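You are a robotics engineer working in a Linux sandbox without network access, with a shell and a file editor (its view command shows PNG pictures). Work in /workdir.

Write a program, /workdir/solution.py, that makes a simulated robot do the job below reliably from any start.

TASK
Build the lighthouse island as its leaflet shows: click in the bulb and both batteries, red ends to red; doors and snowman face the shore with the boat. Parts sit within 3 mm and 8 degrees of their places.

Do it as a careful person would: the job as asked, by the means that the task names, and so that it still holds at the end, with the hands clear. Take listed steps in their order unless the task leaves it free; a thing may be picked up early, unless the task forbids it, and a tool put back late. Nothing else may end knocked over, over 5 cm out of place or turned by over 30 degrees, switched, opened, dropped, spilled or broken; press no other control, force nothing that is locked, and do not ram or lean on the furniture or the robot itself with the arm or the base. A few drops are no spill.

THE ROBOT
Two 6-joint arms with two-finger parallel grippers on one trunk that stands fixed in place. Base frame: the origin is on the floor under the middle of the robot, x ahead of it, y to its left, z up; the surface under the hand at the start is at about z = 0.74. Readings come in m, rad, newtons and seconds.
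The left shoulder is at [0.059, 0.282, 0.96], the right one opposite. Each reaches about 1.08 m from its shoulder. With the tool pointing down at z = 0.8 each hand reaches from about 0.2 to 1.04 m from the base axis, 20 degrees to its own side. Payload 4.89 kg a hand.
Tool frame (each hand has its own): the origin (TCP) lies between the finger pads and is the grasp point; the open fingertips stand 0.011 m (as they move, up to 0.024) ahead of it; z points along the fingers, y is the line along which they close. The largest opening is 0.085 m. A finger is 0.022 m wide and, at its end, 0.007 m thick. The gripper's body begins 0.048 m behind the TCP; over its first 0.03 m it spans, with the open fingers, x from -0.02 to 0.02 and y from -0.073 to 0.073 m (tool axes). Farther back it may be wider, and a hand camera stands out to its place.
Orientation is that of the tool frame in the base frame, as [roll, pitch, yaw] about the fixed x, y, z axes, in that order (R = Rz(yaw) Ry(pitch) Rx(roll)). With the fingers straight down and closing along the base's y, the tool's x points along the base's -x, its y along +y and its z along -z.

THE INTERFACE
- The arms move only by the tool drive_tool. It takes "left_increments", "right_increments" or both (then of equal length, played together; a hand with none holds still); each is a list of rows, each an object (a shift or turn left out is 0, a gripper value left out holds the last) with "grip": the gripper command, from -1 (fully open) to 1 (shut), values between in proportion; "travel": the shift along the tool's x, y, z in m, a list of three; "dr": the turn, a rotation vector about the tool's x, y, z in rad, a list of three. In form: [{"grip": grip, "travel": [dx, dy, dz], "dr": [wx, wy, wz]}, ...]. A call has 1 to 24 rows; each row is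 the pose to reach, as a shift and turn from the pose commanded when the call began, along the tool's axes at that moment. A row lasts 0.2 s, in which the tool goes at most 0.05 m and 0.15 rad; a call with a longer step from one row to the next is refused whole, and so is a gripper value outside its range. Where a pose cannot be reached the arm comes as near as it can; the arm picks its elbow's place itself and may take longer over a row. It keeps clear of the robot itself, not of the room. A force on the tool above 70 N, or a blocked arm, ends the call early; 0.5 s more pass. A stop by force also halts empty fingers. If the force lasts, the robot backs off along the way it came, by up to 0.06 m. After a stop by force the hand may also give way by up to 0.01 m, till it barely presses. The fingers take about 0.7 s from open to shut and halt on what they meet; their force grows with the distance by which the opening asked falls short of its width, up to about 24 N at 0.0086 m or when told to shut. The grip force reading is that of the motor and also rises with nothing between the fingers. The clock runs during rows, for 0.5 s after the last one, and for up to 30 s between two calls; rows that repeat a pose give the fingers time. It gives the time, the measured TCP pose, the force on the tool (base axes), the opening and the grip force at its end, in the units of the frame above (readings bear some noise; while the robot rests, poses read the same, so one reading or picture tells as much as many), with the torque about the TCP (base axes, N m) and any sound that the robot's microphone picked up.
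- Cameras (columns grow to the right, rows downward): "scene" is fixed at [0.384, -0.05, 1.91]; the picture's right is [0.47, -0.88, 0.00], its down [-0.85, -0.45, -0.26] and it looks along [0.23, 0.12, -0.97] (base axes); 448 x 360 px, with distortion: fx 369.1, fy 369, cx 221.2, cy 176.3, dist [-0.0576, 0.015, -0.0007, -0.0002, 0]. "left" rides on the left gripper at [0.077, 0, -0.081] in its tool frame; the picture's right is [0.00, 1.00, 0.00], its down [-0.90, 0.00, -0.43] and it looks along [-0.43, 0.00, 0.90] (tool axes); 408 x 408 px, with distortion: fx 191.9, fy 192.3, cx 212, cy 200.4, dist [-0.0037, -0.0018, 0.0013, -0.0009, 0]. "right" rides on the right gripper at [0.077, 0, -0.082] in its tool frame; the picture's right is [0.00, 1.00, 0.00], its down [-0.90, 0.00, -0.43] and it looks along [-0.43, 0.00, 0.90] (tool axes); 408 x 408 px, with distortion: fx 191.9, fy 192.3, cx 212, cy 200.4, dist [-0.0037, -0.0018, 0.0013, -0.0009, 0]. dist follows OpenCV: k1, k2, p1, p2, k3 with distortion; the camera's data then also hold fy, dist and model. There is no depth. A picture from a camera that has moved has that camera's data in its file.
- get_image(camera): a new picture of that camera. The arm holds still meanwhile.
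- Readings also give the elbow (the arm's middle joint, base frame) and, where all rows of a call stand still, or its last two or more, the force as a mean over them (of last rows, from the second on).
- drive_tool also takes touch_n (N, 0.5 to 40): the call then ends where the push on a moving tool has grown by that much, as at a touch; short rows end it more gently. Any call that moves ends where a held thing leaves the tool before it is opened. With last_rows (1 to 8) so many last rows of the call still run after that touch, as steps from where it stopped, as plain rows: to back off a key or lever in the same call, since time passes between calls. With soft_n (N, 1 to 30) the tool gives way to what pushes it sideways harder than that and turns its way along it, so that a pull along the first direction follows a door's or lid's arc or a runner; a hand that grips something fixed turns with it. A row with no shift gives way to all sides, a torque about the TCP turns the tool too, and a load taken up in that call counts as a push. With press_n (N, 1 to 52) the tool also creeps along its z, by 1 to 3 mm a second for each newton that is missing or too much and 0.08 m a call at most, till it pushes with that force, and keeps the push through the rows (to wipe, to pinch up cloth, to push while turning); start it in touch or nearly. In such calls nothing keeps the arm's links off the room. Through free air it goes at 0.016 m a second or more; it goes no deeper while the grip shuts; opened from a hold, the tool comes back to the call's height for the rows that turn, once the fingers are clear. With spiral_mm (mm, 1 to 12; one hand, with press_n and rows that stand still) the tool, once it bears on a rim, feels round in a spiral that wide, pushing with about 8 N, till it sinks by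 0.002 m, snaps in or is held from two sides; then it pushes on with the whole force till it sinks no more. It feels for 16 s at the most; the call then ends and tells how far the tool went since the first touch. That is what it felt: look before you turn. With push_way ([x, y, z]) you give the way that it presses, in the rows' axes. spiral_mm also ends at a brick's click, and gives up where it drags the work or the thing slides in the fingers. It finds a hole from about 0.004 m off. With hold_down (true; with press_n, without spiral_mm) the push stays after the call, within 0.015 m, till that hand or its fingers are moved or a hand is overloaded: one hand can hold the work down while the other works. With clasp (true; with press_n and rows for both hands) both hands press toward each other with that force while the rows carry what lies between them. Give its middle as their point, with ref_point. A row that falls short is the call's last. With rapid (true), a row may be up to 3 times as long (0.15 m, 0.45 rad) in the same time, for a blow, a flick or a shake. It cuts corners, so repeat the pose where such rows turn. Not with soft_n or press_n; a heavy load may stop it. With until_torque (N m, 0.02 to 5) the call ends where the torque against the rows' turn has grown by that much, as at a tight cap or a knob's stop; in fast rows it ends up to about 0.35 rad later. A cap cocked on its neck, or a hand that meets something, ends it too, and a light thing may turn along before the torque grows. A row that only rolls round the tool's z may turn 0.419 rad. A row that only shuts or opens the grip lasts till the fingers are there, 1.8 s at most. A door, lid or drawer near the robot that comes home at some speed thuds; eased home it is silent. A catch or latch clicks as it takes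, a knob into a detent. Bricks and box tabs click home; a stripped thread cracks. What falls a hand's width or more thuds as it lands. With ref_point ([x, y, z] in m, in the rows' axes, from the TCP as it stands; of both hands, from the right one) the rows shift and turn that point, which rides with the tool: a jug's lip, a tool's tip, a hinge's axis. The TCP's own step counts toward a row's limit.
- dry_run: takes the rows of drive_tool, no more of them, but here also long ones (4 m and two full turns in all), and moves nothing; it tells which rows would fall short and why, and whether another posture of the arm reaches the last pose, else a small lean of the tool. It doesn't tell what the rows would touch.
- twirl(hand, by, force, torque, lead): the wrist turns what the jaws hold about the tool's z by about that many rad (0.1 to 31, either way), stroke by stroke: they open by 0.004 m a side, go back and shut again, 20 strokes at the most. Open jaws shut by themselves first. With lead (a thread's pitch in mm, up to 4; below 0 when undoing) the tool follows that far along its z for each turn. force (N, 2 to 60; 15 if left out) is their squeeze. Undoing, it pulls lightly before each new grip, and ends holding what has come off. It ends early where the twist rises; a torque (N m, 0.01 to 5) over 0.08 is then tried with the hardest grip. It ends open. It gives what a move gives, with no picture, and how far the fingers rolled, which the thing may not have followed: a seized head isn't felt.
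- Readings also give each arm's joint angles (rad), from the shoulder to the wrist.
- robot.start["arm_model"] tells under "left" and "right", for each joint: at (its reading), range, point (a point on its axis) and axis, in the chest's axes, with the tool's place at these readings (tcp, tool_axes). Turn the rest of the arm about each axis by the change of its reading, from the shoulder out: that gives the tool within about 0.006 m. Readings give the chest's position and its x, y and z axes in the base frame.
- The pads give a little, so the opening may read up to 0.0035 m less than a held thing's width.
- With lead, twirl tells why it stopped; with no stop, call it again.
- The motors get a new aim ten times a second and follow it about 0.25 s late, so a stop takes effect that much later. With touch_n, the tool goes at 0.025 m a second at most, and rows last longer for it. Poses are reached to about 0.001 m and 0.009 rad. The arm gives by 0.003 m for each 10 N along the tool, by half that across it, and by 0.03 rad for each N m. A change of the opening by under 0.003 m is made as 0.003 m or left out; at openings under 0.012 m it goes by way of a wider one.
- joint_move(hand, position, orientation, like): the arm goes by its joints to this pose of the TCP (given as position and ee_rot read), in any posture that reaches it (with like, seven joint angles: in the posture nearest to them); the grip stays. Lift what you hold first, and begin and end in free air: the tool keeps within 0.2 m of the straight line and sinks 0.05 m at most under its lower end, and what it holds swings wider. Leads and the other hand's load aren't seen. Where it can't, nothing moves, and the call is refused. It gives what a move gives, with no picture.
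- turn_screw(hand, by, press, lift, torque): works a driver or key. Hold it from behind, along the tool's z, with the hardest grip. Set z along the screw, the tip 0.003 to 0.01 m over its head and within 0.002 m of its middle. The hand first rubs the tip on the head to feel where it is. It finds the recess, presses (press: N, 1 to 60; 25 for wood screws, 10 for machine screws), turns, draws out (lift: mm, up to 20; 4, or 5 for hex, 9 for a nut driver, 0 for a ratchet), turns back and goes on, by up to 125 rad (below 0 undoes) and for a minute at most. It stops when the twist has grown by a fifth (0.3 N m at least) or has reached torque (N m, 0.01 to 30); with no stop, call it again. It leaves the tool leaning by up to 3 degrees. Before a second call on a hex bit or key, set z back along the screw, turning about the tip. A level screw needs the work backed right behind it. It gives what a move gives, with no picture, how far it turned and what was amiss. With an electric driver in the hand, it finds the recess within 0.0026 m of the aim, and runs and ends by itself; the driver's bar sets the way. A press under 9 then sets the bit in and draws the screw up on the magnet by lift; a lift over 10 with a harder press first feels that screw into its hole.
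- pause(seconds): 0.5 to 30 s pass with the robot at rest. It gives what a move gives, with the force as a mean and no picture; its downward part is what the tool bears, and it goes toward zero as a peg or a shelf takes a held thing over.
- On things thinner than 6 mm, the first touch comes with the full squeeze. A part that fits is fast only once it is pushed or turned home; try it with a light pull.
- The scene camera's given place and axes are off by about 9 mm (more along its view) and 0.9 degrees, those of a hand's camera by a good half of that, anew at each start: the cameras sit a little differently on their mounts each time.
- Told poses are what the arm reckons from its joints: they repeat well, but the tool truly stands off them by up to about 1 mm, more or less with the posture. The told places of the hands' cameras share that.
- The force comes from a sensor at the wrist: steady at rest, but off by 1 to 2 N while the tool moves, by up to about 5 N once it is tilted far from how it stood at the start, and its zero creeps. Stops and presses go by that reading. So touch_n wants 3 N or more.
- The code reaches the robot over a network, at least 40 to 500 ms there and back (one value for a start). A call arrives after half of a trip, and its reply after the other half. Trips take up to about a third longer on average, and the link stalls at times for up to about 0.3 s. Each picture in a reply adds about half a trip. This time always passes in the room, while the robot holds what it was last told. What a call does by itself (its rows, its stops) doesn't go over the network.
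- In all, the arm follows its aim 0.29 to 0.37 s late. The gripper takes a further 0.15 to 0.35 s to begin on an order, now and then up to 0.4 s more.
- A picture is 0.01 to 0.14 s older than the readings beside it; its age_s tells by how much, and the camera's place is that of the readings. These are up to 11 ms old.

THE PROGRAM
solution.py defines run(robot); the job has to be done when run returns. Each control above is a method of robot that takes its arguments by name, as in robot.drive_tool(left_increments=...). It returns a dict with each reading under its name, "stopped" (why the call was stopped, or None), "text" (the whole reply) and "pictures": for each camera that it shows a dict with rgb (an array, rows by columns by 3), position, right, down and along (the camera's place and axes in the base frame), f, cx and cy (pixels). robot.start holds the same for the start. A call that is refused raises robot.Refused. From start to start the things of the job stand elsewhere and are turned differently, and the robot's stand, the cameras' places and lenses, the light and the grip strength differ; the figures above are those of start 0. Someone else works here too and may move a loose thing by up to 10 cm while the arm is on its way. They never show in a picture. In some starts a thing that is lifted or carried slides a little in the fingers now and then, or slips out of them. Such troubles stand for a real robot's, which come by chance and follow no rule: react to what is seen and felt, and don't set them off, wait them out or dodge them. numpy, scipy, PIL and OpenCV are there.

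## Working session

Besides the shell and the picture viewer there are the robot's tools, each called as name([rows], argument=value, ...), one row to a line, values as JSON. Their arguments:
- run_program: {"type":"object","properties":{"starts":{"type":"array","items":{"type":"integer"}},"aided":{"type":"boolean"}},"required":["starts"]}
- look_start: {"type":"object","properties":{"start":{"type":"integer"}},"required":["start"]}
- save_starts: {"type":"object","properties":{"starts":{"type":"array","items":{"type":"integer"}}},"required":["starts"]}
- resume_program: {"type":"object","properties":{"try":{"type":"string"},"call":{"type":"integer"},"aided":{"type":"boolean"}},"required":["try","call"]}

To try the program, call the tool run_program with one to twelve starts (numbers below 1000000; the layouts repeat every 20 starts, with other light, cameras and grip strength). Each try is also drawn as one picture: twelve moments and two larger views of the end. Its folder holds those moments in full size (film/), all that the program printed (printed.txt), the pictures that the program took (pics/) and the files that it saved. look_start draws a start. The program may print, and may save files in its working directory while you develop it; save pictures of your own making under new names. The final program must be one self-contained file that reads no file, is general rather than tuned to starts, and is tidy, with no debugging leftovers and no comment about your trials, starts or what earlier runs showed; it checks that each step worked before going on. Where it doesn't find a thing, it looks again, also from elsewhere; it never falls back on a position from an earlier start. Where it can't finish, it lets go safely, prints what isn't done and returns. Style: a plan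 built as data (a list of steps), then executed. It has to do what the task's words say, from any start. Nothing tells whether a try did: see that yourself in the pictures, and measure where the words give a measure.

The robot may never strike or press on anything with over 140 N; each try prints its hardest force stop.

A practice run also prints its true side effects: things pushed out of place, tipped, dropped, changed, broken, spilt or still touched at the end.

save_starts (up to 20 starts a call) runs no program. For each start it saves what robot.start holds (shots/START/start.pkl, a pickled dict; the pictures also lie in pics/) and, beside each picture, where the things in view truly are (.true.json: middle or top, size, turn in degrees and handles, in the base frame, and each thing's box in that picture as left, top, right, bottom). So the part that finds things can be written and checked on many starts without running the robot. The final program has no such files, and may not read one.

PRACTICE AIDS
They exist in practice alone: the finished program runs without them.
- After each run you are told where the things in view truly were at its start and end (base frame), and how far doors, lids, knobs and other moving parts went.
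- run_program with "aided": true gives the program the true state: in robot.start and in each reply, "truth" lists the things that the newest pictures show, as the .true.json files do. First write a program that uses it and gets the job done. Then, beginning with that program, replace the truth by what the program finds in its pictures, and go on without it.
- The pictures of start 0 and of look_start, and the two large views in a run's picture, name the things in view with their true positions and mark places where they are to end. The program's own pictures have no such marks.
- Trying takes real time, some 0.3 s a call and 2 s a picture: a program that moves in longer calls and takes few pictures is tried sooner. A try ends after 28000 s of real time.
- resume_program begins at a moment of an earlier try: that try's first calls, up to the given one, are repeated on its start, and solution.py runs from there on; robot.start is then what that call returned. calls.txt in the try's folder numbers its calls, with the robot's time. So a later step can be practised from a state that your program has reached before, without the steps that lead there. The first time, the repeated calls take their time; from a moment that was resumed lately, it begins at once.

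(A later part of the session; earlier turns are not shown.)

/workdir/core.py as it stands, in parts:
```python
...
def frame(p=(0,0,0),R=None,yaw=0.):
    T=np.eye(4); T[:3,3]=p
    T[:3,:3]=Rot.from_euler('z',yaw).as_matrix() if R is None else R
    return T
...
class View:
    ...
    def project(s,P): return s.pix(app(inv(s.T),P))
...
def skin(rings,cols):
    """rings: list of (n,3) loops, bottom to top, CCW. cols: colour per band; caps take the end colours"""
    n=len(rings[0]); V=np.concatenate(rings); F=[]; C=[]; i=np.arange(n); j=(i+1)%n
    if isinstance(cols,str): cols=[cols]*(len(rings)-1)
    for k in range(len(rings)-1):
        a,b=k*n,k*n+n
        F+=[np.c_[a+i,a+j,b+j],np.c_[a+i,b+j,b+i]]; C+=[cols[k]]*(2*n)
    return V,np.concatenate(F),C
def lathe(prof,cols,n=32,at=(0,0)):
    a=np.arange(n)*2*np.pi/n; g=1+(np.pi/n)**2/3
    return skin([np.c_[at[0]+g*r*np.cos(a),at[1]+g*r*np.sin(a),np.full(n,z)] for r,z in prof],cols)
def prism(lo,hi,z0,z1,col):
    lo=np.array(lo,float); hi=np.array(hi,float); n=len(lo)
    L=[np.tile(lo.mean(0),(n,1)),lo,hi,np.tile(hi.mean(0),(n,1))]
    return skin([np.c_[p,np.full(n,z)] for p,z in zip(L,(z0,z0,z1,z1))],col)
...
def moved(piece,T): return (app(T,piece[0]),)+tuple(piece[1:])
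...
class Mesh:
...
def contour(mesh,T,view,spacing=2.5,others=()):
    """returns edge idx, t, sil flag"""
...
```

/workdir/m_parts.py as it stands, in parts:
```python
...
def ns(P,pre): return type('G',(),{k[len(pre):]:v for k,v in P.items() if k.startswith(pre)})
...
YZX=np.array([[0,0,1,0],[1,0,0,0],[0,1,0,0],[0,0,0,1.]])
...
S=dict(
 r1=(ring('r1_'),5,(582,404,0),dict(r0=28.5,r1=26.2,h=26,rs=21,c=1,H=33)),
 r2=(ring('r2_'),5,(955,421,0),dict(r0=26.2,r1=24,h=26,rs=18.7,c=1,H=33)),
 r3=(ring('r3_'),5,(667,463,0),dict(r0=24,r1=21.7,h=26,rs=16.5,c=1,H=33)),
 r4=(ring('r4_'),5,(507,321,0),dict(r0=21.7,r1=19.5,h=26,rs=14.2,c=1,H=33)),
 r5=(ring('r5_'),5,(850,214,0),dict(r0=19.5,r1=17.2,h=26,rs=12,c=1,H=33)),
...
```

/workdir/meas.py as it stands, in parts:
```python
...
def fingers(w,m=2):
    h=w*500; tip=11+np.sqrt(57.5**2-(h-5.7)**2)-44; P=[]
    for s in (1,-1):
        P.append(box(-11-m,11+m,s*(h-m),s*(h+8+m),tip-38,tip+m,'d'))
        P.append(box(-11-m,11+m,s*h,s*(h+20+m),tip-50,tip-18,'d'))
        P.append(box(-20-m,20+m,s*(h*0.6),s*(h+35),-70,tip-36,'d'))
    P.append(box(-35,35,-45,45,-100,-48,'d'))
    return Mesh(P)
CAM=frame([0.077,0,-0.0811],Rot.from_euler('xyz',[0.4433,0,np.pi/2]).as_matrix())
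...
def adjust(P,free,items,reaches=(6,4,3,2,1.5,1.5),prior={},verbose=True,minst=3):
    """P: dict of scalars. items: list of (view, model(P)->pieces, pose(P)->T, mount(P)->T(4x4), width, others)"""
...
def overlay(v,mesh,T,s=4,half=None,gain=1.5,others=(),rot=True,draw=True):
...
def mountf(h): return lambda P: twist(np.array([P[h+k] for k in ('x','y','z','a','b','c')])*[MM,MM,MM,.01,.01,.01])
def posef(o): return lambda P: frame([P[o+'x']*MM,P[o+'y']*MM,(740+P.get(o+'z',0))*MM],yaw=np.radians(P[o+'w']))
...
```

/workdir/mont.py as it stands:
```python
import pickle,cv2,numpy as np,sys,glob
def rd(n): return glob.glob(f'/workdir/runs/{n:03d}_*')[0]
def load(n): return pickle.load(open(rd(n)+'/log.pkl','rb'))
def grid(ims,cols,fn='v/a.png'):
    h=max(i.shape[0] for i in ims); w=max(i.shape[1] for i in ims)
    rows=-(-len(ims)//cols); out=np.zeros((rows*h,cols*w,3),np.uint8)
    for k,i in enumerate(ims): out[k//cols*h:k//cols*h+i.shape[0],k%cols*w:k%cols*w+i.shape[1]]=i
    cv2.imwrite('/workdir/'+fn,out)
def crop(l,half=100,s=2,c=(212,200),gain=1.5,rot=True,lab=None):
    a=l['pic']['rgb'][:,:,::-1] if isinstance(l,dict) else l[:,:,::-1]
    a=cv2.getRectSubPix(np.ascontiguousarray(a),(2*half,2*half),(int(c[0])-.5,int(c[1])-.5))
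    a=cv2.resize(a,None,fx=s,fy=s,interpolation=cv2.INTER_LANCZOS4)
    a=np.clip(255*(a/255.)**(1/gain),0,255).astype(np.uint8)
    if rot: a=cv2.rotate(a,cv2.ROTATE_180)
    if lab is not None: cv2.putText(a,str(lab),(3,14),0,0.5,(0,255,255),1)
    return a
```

run_program(starts=[0])

```text
start 0: the program ran to its end; ended at 410 s after 248 calls; force stops 0; side effects: none; picture: runs/009_start0/film.png
truly, at the start (base frame, m): island base middle [0.647, 0.071, 0.761], turned 45.0 degrees; widest tower ring middle [0.582, 0.404, 0.756], turned 0.0 degrees; wide tower ring middle [0.955, 0.421, 0.756], turned -16.0 degrees; medium tower ring middle [0.667, 0.463, 0.756], turned -157.0 degrees; narrow tower ring middle [0.507, 0.321, 0.756], turned -52.0 degrees; narrowest tower ring middle [0.85, 0.214, 0.756], turned 121.0 degrees; lighthouse gallery middle [0.763, 0.364, 0.75], turned 132.0 degrees; lantern pane middle [0.928, 0.318, 0.758], turned -45.0 degrees; lantern dome middle [0.843, 0.402, 0.757], turned 102.0 degrees; keeper cottage middle [0.64, -0.185, 0.759], turned 161.0 degrees; cottage roof middle [0.745, -0.168, 0.762], turned -97.0 degrees; palm trunk middle [0.919, -0.242, 0.776], turned 135.0 degrees; palm crown middle [0.659, -0.3, 0.754], turned -154.0 degrees; palm trunk middle [0.784, -0.371, 0.776], turned 171.0 degrees; palm crown middle [0.717, -0.404, 0.754], turned 94.0 degrees; little rowboat middle [0.867, -0.117, 0.753], turned 84.0 degrees
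truly, at the end (base frame, m): island base middle [0.647, 0.071, 0.761], turned 45.0 degrees; widest tower ring middle [0.582, 0.404, 0.756], turned 0.0 degrees; wide tower ring middle [0.955, 0.421, 0.756], turned -16.0 degrees; medium tower ring middle [0.667, 0.463, 0.756], turned -157.0 degrees; narrow tower ring middle [0.507, 0.321, 0.756], turned -52.0 degrees; narrowest tower ring middle [0.85, 0.214, 0.756], turned 120.0 degrees; lighthouse gallery middle [0.764, 0.366, 0.75], turned 132.0 degrees; lantern pane middle [0.928, 0.318, 0.758], turned -45.0 degrees; lantern dome middle [0.842, 0.402, 0.757], turned 103.0 degrees; keeper cottage middle [0.64, -0.185, 0.759], turned 161.0 degrees; cottage roof middle [0.745, -0.168, 0.762], turned -97.0 degrees; palm trunk middle [0.919, -0.242, 0.776], turned 135.0 degrees; palm crown middle [0.659, -0.3, 0.754], turned -156.0 degrees; palm trunk middle [0.785, -0.371, 0.776], turned 168.0 degrees; palm crown middle [0.717, -0.404, 0.754], turned 94.0 degrees; little rowboat middle [0.867, -0.117, 0.753], turned 84.0 degrees
```

```bash
cd /workdir; python3 -c "
from meas import *
L=load(9)
A=[l for l in L if l['tag'].split('_')[1] in('5','50','85')]
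def cr(l):
    n=l['tag'].split('_')[0]; h=dict(r1=90,r5=70,gal=80,cot=115,roof=125,bulb=40,pane=70,bat=70,trunk=90,boat=80,crown=75).get(n,64)
    return crop(l,h,140/h,c=(212,142 if n!='trunk' else 125),lab=l['tag'],rot=False,gain=2)
grid([cr(l) for l in A if l['tag'] not in ('r1_5','r5_5','r5_50','cot_5','cot_50','pane_50','bat_85')],7)
"
```

```text
(no output)
```

View /workdir/v/a.png

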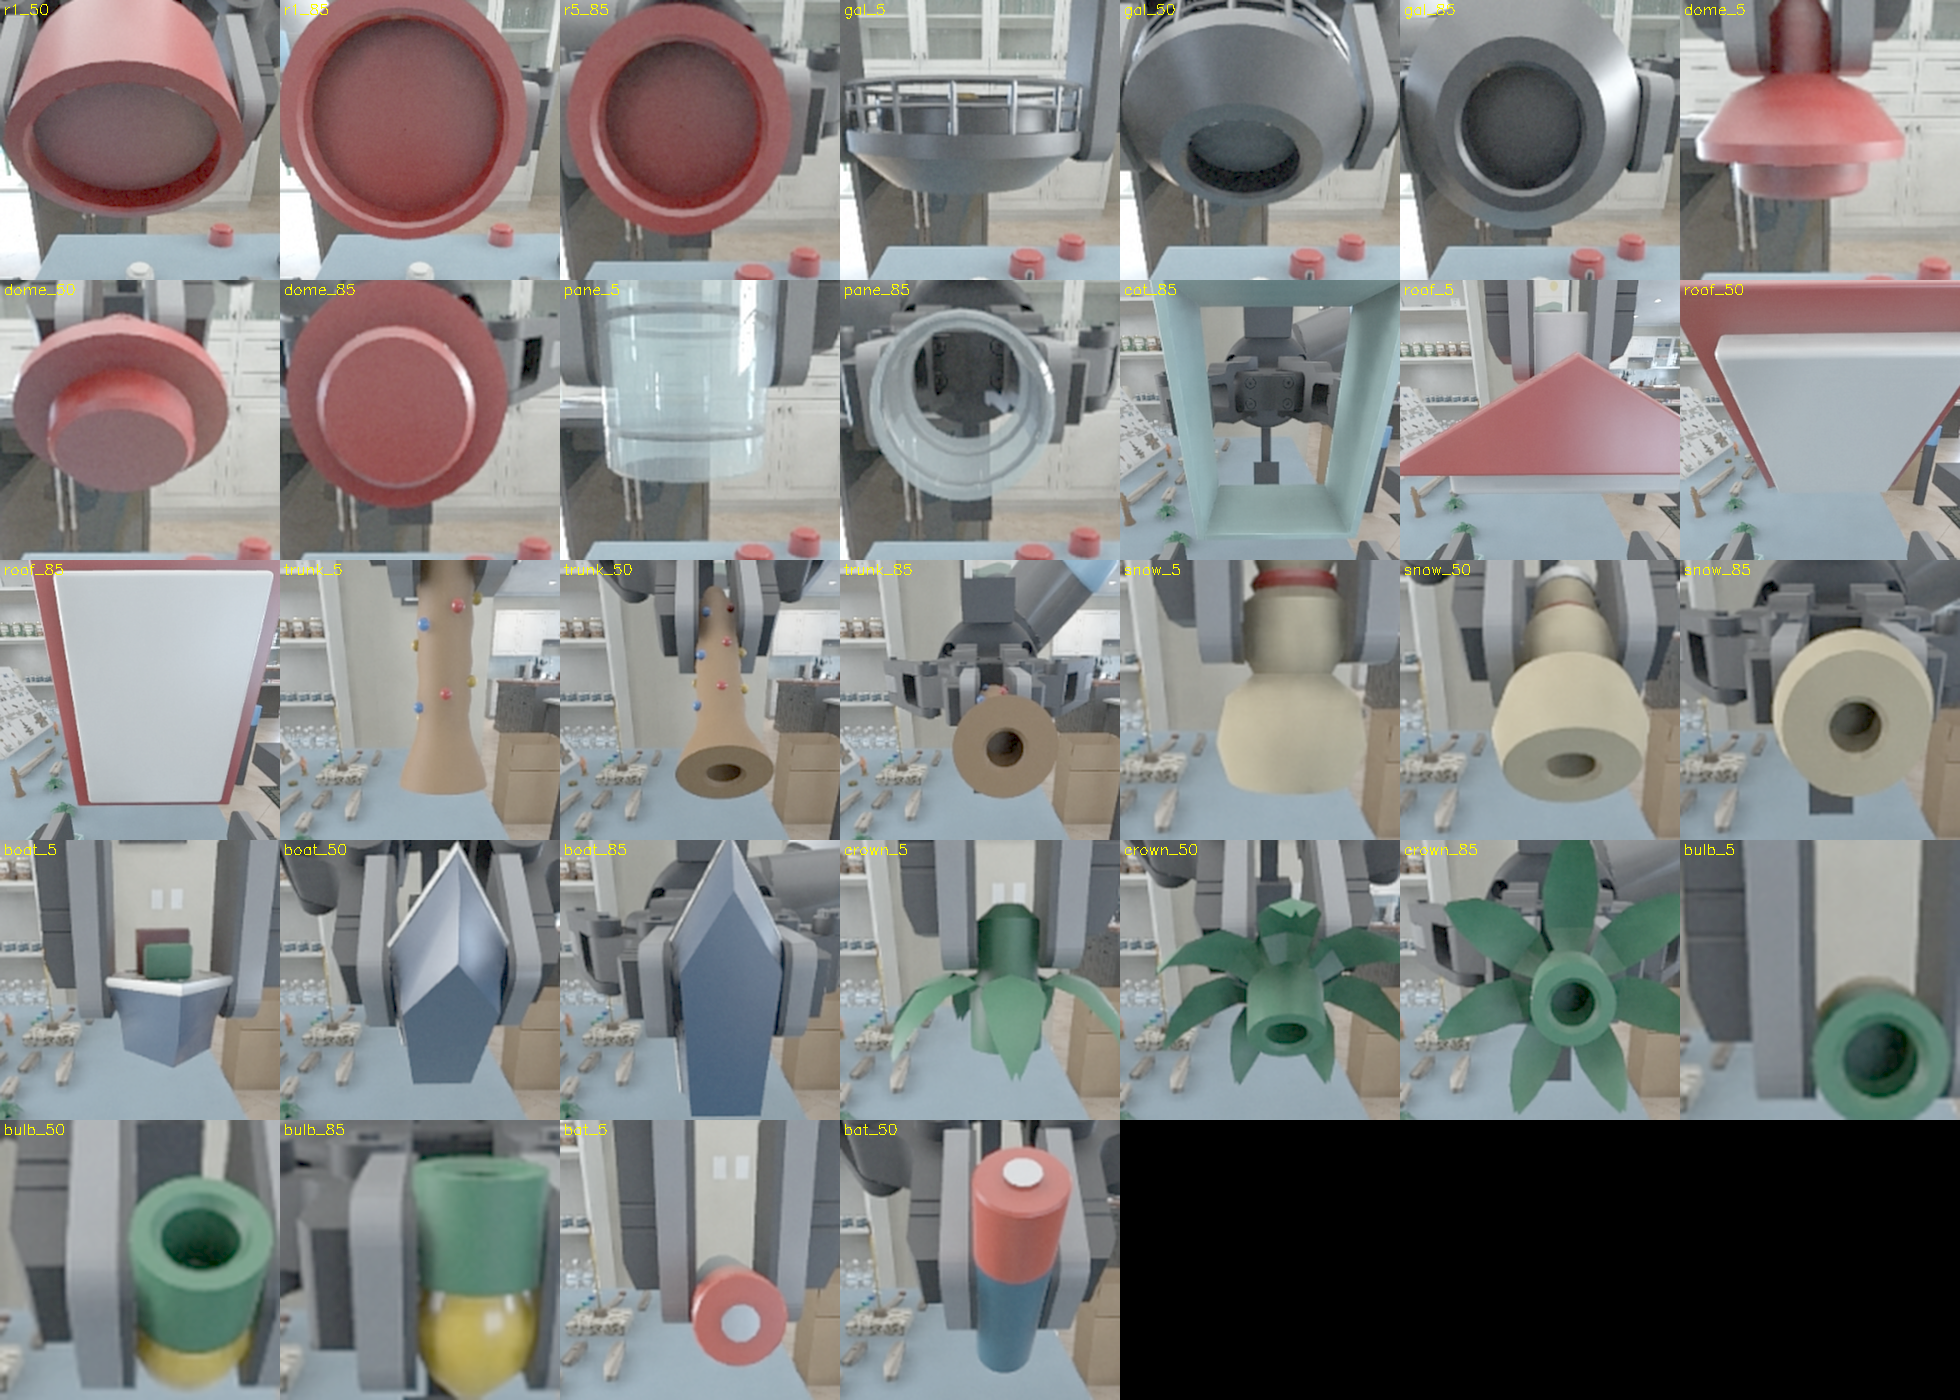

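```bash
cd /workdir
cat > m2.py <<'E'
from m_parts import *
import m_parts
P=pickle.load(open('P_base.pkl','rb')); L9={l['tag']:l for l in load(9)}
def snow(P):
    g=ns(P,'snow_'); 
    return [lathe([(0,0)]+[(P[f'snow_r{k}'],P.get(f'snow_z{k}',0)) for k in range(9)]+[(g.r8,g.zh),(g.rh,g.zh),(g.rh,g.zi),(g.rh-1,g.zi),(1.2,g.H-3),(1.8,g.H-1.7),(0,g.H)],['sand']*10+['white']*3+['red','white','white'],24)]
def trunk(P):
    g=ns(P,'trunk_'); return [lathe([(0,0),(g.r0,0),(g.r1,g.z1),(g.r2,g.z2),(g.rp,g.z2),(g.rp,g.H-1),(g.rp-1,g.H),(0,g.H)],'brown',24)]
def boat(P):
    g=ns(P,'boat_'); lo=np.array([(-g.la,-g.lb),(g.lm,-g.lb),(g.lf,0),(g.lm,g.lb),(-g.la,g.lb)])
    def h(k): return np.array([(-g.a+k,-g.b0+k),(g.m-.3*k,-g.b+k),(g.f-2*k,0),(g.m-.3*k,g.b-k),(-g.a+k,g.b0-k)])
    c=np.zeros((5,2))
    return [skin([np.c_[p,np.full(5,z)] for p,z in ((c,0),(lo,0),(h(0.5),g.h-1.5),(h(0),g.h),(h(g.t),g.h),(c,g.h))],['navy','navy','white','white','navy']),box(g.p0,g.p1,-g.pw,g.pw,g.h,g.H,'red'),box(g.q0,g.q1,-g.qw,g.qw,g.h,g.qh,'green')]
def roof(P):
    g=ns(P,'roof_'); s=[(-g.b,g.z0),(g.b,g.z0),(0,g.z2)]
    return [moved(prism(s,s,-g.a,g.a,'red'),YZX),box(-g.c,g.c,-g.d,g.d,g.z2-g.e,g.H,'white'),box(-g.pa,g.pa,-g.pb,g.pb,0,g.z0,'white')]
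def bulb(P):
    g=ns(P,'bulb_'); return [moved(lathe([(0,-12.5),(g.r,-12.5),(g.r,g.m),(g.r1,g.m+.01),(g.r2,g.z2),(g.r3,g.z3),(g.r4,g.H),(0,g.H)],['green']*3+['yellow']*4,24),frame([0,0,g.z])@YZX)]
M=dict(snow=(snow,(852.6,-225.1,0),dict(r0=11,r1=13.5,z1=8,r2=12.3,z2=15,r3=7.5,z3=19.5,r4=9.3,z4=23,r5=9.7,z5=27,r6=8.5,z6=31,r7=6,z7=33.5,r8=6.7,z8=37,rh=7,zh=41,zi=43.5,H=53.5)),
 trunk=(trunk,(784.1,-371.7,0),dict(r0=11.5,r1=6.7,z1=13,r2=6.2,z2=64,rp=4,H=73)),
 boat=(boat,(866.9,-118.1,84.1),dict(a=30,b0=12.8,m=9.5,b=13.3,f=31,h=15,t=1.6,la=26,lb=8.5,lm=7.3,lf=20,p0=-20.6,p1=-6.6,pw=6.6,H=25.4,q0=-3.6,q1=8.2,qw=5,qh=21)),
 roof=(roof,(745.2,-168.5,-97.2),dict(a=43,b=34,z0=7.5,z2=26.5,c=8,d=8,e=4.5,H=43.5,pa=35.3,pb=26.3)),
 bulb=(bulb,(886.1,-39.8,165.9),dict(r=6.3,m=-1.3,r1=5.6,r2=7.2,z2=2.7,r3=5.9,z3=9,r4=1.9,H=12.7,z=7)),
 bat=(bat,(838.6,27.6,76.3),dict(a=24.5,r=6.9,m=10.9,b=24.7)),
 dome=(dome,(841.9,401.2,0),dict(r0=13.7,z0=7,r=20,z1=9.6,r2=14.6,z2=15.5,k=5.9,z3=20.6,z4=29.3,k2=3,H=34)),
 gal=(gal,(762.6,363.9,0),dict(rb=18,r=27,z0=7.8,z1=11.8,ro=20.6,z2=16.7,ri=17.3,z3=11.9,pr=3.4,pz=18.7,rr=25.9,zr=20.4)))
def tool(l): return View(l['pic']).told@inv(CAM)
ims=[]
for n,(f,p0,G) in M.items():
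    rn=S[n][1]; h,o=('L','R') if rn==5 else ('R','L')
    P.update({n+'_'+k:v for k,v in G.items()}); P.update(zip(('Ox','Oy','Ow'),p0))
    items=[(View(l['pic']),f,posef('O'),mountf(h),0.0853,()) for l in load(rn) if l['tag']==n]
    inh=inv(tool(L9[n+'_pre']))@posef('O')(P); fr=[]; ex=[]
    for a in ('5','50'):
        l=L9[f'{n}_{a}']; Th=frame(*l['held']); P.update({f'H{a}'+k:0 for k in 'xyzabc'}); fr+=[f'H{a}'+k for k in 'xyzabc']
        w=dict(snow=.0184,trunk=.013,boat=.0256,roof=.0158,bulb=.014,bat=.0137,dome=.0115,gal=.0536)[n]
        ex.append((View(l['pic']),f,(lambda P,T=Th@inh,a=a:T@mountf('H'+a)(P)),mountf(o),None,[(fingers(w,0.5),Th)]))
    adjust(P,fr,ex,(8,6,4,3),verbose=False,prior={k:3 for k in fr}); ks=[n+'_'+k for k in G]
    ps=['Ox','Oy']+(['Ow'] if p0[2] else [])
    adjust(P,ps+fr+ks,items+ex,(4,3,3,2,2,1.5,1.5),prior={k:3 for k in ks+fr}); print(n,*[f'{k.split("_")[-1]}={P[k]:.1f}' for k in ks+fr[:6]])
    m=Mesh(f(P)); ims+=[overlay(it[0],m,it[2](P),300,rot=False,others=it[5]) for it in ex[:1 if n in('bat','dome','gal','trunk') else 2]]
grid(ims,6)
E
python3 m2.py
```

```text
rms 0.171 n 877
snow r0=12.0 r1=14.0 z1=6.7 r2=12.1 z2=14.8 r3=6.9 z3=18.9 r4=9.7 z4=23.3 r5=9.5 z5=27.1 r6=8.6 z6=30.4 r7=5.7 z7=34.1 r8=6.9 z8=36.7 rh=6.9 zh=41.1 zi=43.7 H=54.8 H5x=0.5 H5y=-0.5 H5z=-0.5 H5a=0.6 H5b=0.6 H5c=0.3
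rms 0.185 n 595
trunk r0=12.0 r1=6.7 z1=14.1 r2=6.1 z2=63.8 rp=4.0 H=72.6 H5x=1.5 H5y=0.4 H5z=0.0 H5a=0.8 H5b=-0.4 H5c=-0.4
rms 0.164 n 1044
boat a=30.0 b0=11.9 m=9.1 b=13.9 f=31.3 h=15.4 t=1.4 la=26.3 lb=8.7 lm=8.3 lf=20.5 p0=-21.0 p1=-7.1 pw=6.6 H=25.3 q0=-3.8 q1=7.9 qw=4.9 qh=21.5 H5x=2.2 H5y=0.7 H5z=-0.5 H5a=1.2 H5b=0.1 H5c=0.3
rms 0.195 n 1400
roof a=43.0 b=34.2 z0=7.5 z2=26.5 c=7.9 d=7.9 e=4.4 H=43.2 pa=33.9 pb=26.7 H5x=-1.9 H5y=-0.7 H5z=-0.8 H5a=-1.6 H5b=0.9 H5c=-0.6
rms 0.159 n 285
bulb r=6.4 m=-1.3 r1=5.7 r2=7.2 z2=2.7 r3=6.1 z3=8.6 r4=2.0 H=12.7 z=7.0 H5x=-3.7 H5y=0.3 H5z=-0.5 H5a=0.0 H5b=0.9 H5c=0.2
rms 0.169 n 373
bat a=23.6 r=6.7 m=11.4 b=25.0 H5x=1.9 H5y=0.6 H5z=-0.2 H5a=-0.1 H5b=-0.3 H5c=-0.1
rms 0.161 n 633
dome r0=13.2 z0=6.6 r=19.9 z1=9.7 r2=14.1 z2=16.1 k=5.9 z3=20.5 z4=29.2 k2=3.0 H=34.0 H5x=1.6 H5y=-0.2 H5z=-0.2 H5a=-0.1 H5b=1.2 H5c=-0.0
rms 0.210 n 1443
gal rb=17.9 r=26.9 z0=8.1 z1=12.1 ro=20.6 z2=16.5 ri=17.5 z3=11.9 pr=3.4 pz=18.9 rr=25.6 zr=20.3 H5x=2.7 H5y=-0.4 H5z=-0.3 H5a=-0.9 H5b=3.1 H5c=0.2
```

View /workdir/v/a.png

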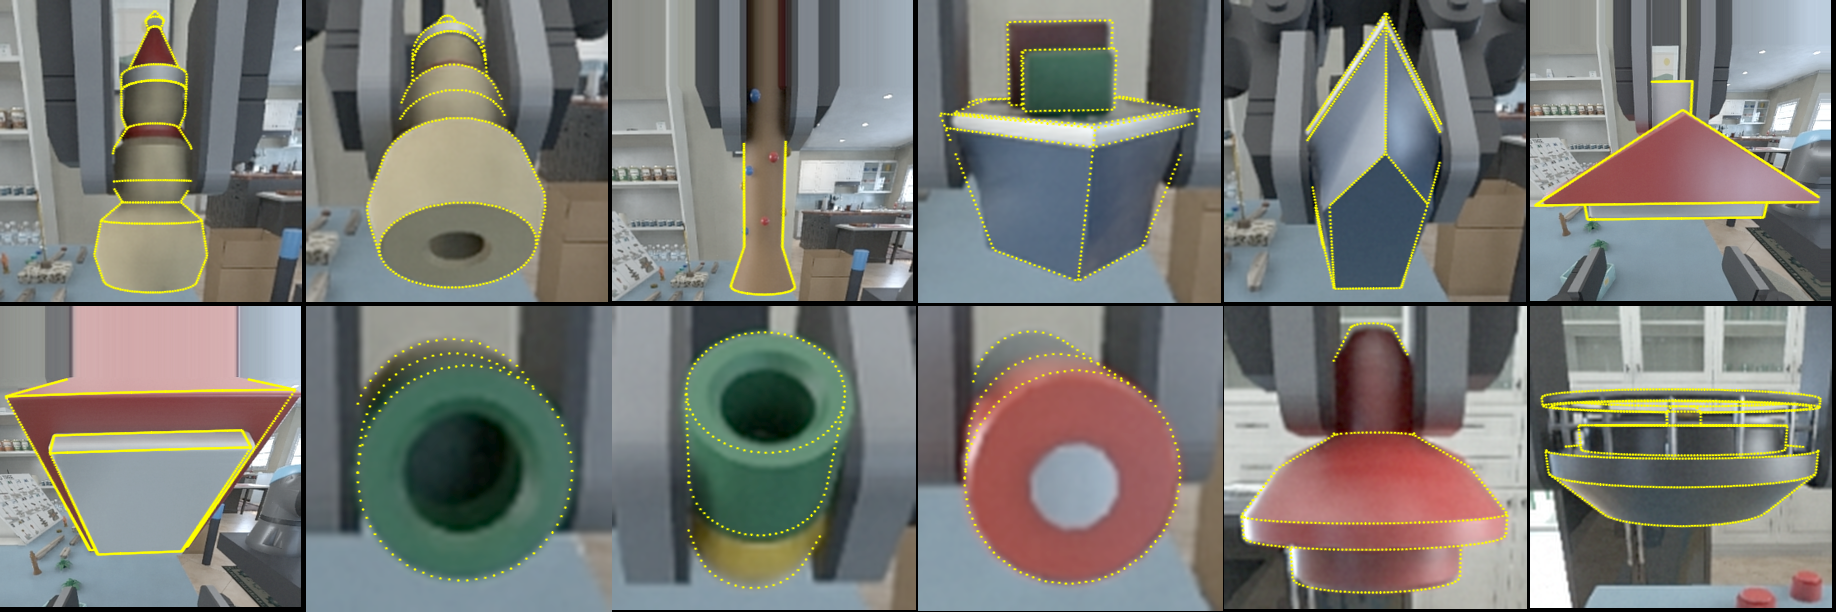

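```bash
cd /workdir
cat > m3.py <<'E'
from m_parts import *
P=pickle.load(open('P_base.pkl','rb')); L6=[l for l in load(6) if l['tag'].startswith('grip')]; L9={l['tag']:l for l in load(9)}
def tipz(h): return 11+np.sqrt(57.5**2-(h-5.7)**2)-44
def grip(w):
    h=w*500; t=tipz(h); out=[]
    for s in (1,-1):
        for half,poly in ((11,[(h,t),(h,t-38),(h+7.5,t-38),(h+7.5,t)]),(8,[(h+7,t-3),(h+7,t-38),(h+15,t-38),(h+13,t-18)]),
            (14,[(h+2,t-36),(h+1,t-50),(h+26,t-58),(h+31,t-48),(h+15,t-33)]),
            (19.5,[(h+1,t-42),(5,-75),(19,-84),(h+14,t-46)]),(11,[(h+19,t-52),(55,-82),(68,-78),(h+32,t-50)])):
            q=np.array(poly)*[s,1]
            if np.cross(np.r_[q[1]-q[0],0],np.r_[q[2]-q[1],0])[2]<0: q=q[::-1]
            out.append(moved(prism(q,q,-half,half,'dark'),YZX))
    out+=[box(-15,15,-19,19,-100,-66,'dark'),lathe([(0,-140),(37.5,-140),(37.5,-95),(25,-75),(0,-75)],'dark',16)]
    return out
ims=[]
for l,h in [(L6[0],'L'),(L6[2],'L'),(L6[4],'L'),(L9['trunk_own'],'R')]:
    v=View(l['pic']); v.T=v.told@mountf(h)(P); m=Mesh(grip(l['width'])); T=v.told@inv(CAM)
    e,t,n,w,sil=contour(m,T,v,spacing=2); u=v.project(app(T,m.V[m.E[e,0]]*(1-t[:,None])+m.V[m.E[e,1]]*t[:,None]))
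    a=cv2.resize(v.rgb[200:,:,::-1],None,fx=2.2,fy=2.2); a=(255*(a/255.)**.55).astype(np.uint8)
    for p in (u[sil]-[0,200]+.5)*2.2-.5: cv2.circle(a,tuple(np.round(p*16).astype(int).tolist()),12,(0,255,255),-1,cv2.LINE_AA,4)
    ims.append(a)
grid(ims,2)
E
python3 m3.py
```

```text
(no output)
```

View /workdir/v/a.png

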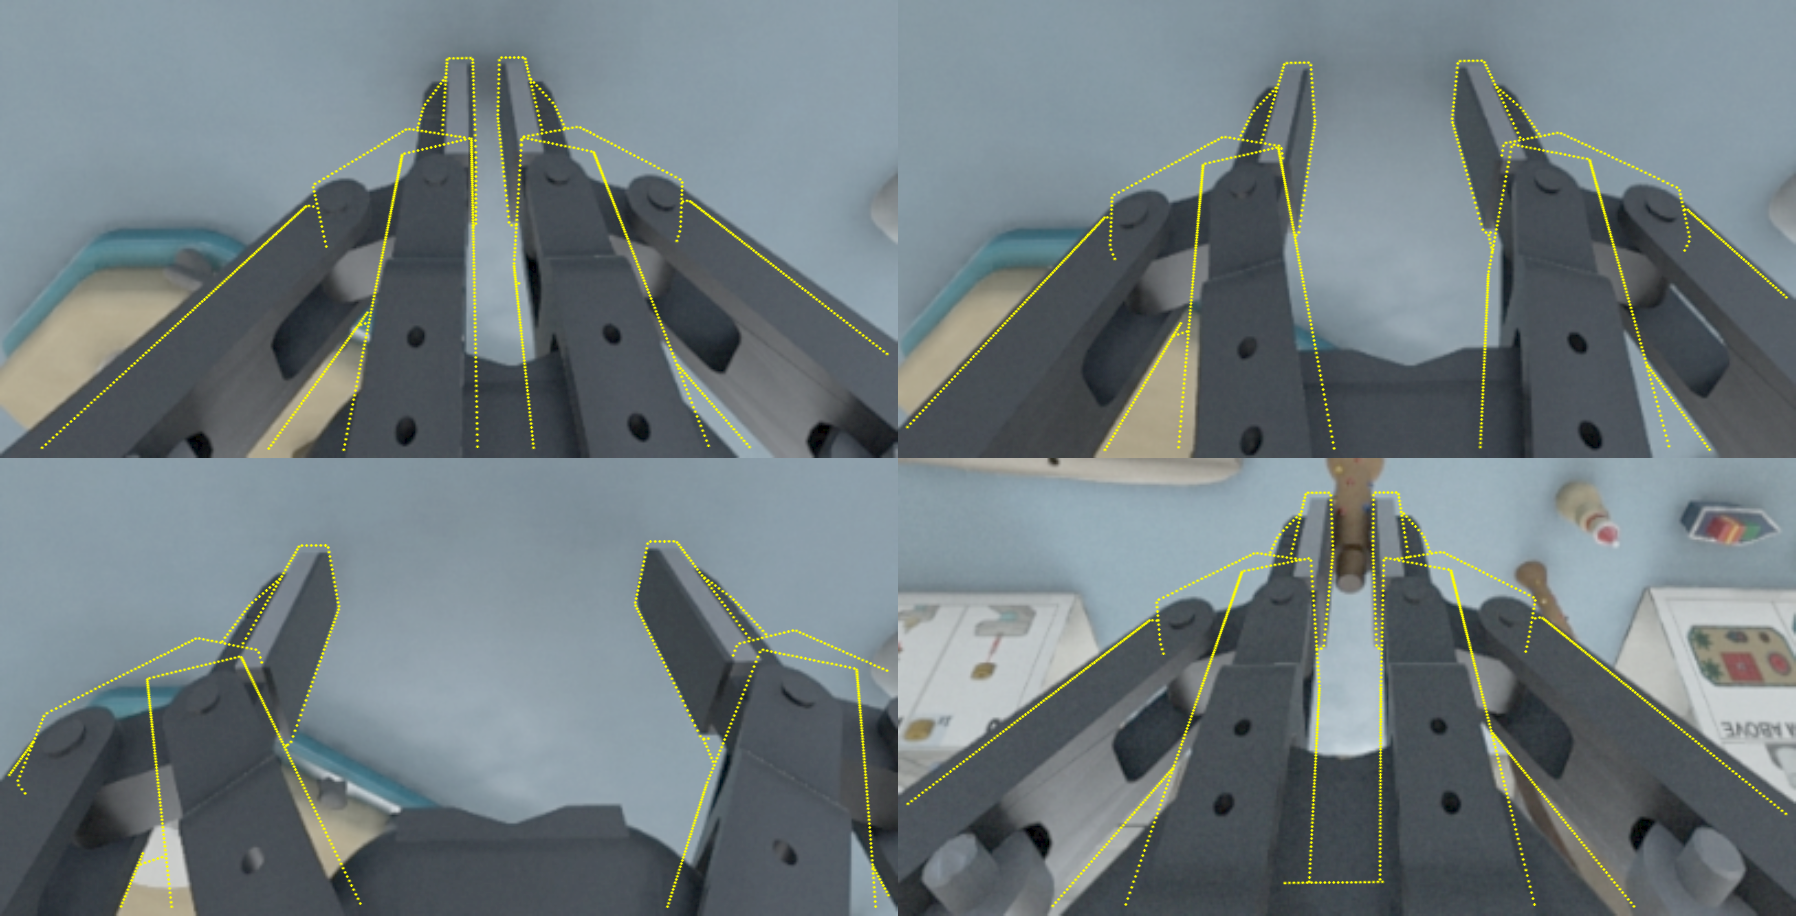

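```bash
cd /workdir
python3 -c "
from meas import *
import m_parts
ims=[]
for s in range(20):
    d=pickle.load(open(f'shots/{s}/start.pkl','rb')); o=[]
    for h in ('left','right'):
        a=d['pictures'][h]['rgb'][:230].astype(float); m=(a[...,2]>a[...,0]*1.12)&(a[...,1]>a[...,0]*1.05)
        med=np.median(a[m],0); g=a[...,1]-cv2.blur(a[...,1],(3,3)); 
        o.append(f'{med[1]:.0f} r{med[0]/med[1]:.2f} b{med[2]/med[1]:.2f} n{np.median(abs(g[m]))*1.5:.1f}')
    print(s,*o,sep=' | ',end=' || ' if s%2==0 else '\n')
for s,h in ((1,'left'),(2,'right'),(4,'right'),(5,'left'),(7,'left'),(9,'right'),(14,'right'),(16,'left'),(18,'left'),(19,'right')):
    ims.append(pickle.load(open(f'shots/{s}/start.pkl','rb'))['pictures'][h]['rgb'][:340,:,::-1])
grid(ims,5)
"
```

```text
0 | 113 r0.81 b1.12 n0.7 | 115 r0.81 b1.11 n1.2 || 1 | 129 r0.81 b1.12 n1.0 | 117 r0.77 b1.13 n1.0
2 | 107 r0.81 b1.15 n0.7 | 108 r0.81 b1.16 n1.0 || 3 | 126 r0.79 b1.16 n1.2 | 133 r0.82 b1.10 n0.8
4 | 110 r0.81 b1.16 n0.7 | 114 r0.76 b1.17 n1.0 || 5 | 132 r0.80 b1.15 n1.2 | 123 r0.80 b1.12 n1.0
6 | 120 r0.84 b1.12 n0.7 | 164 r0.80 b1.15 n0.7 || 7 | 115 r0.77 b1.16 n1.0 | 122 r0.83 b1.11 n1.8
8 | 98 r0.80 b1.12 n0.7 | 114 r0.77 b1.16 n1.0 || 9 | 108 r0.84 b1.12 n1.3 | 113 r0.79 b1.12 n1.2
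10 | 105 r0.82 b1.11 n1.0 | 142 r0.81 b1.13 n0.7 || 11 | 109 r0.79 b1.16 n0.8 | 108 r0.75 b1.18 n1.0
12 | 112 r0.80 b1.13 n0.8 | 115 r0.77 b1.14 n1.0 || 13 | 132 r0.77 b1.19 n2.2 | 100 r0.81 b1.13 n0.8
14 | 130 r0.84 b1.12 n1.0 | 110 r0.85 b1.10 n1.5 || 15 | 111 r0.86 b1.12 n0.7 | 119 r0.81 b1.12 n1.7
16 | 120 r0.79 b1.12 n0.8 | 95 r0.78 b1.15 n1.8 || 17 | 113 r0.80 b1.13 n0.7 | 113 r0.79 b1.12 n0.7
18 | 121 r0.81 b1.13 n0.8 | 107 r0.78 b1.18 n0.7 || 19 | 123 r0.89 b1.07 n1.3 | 115 r0.80 b1.11 n0.7
```

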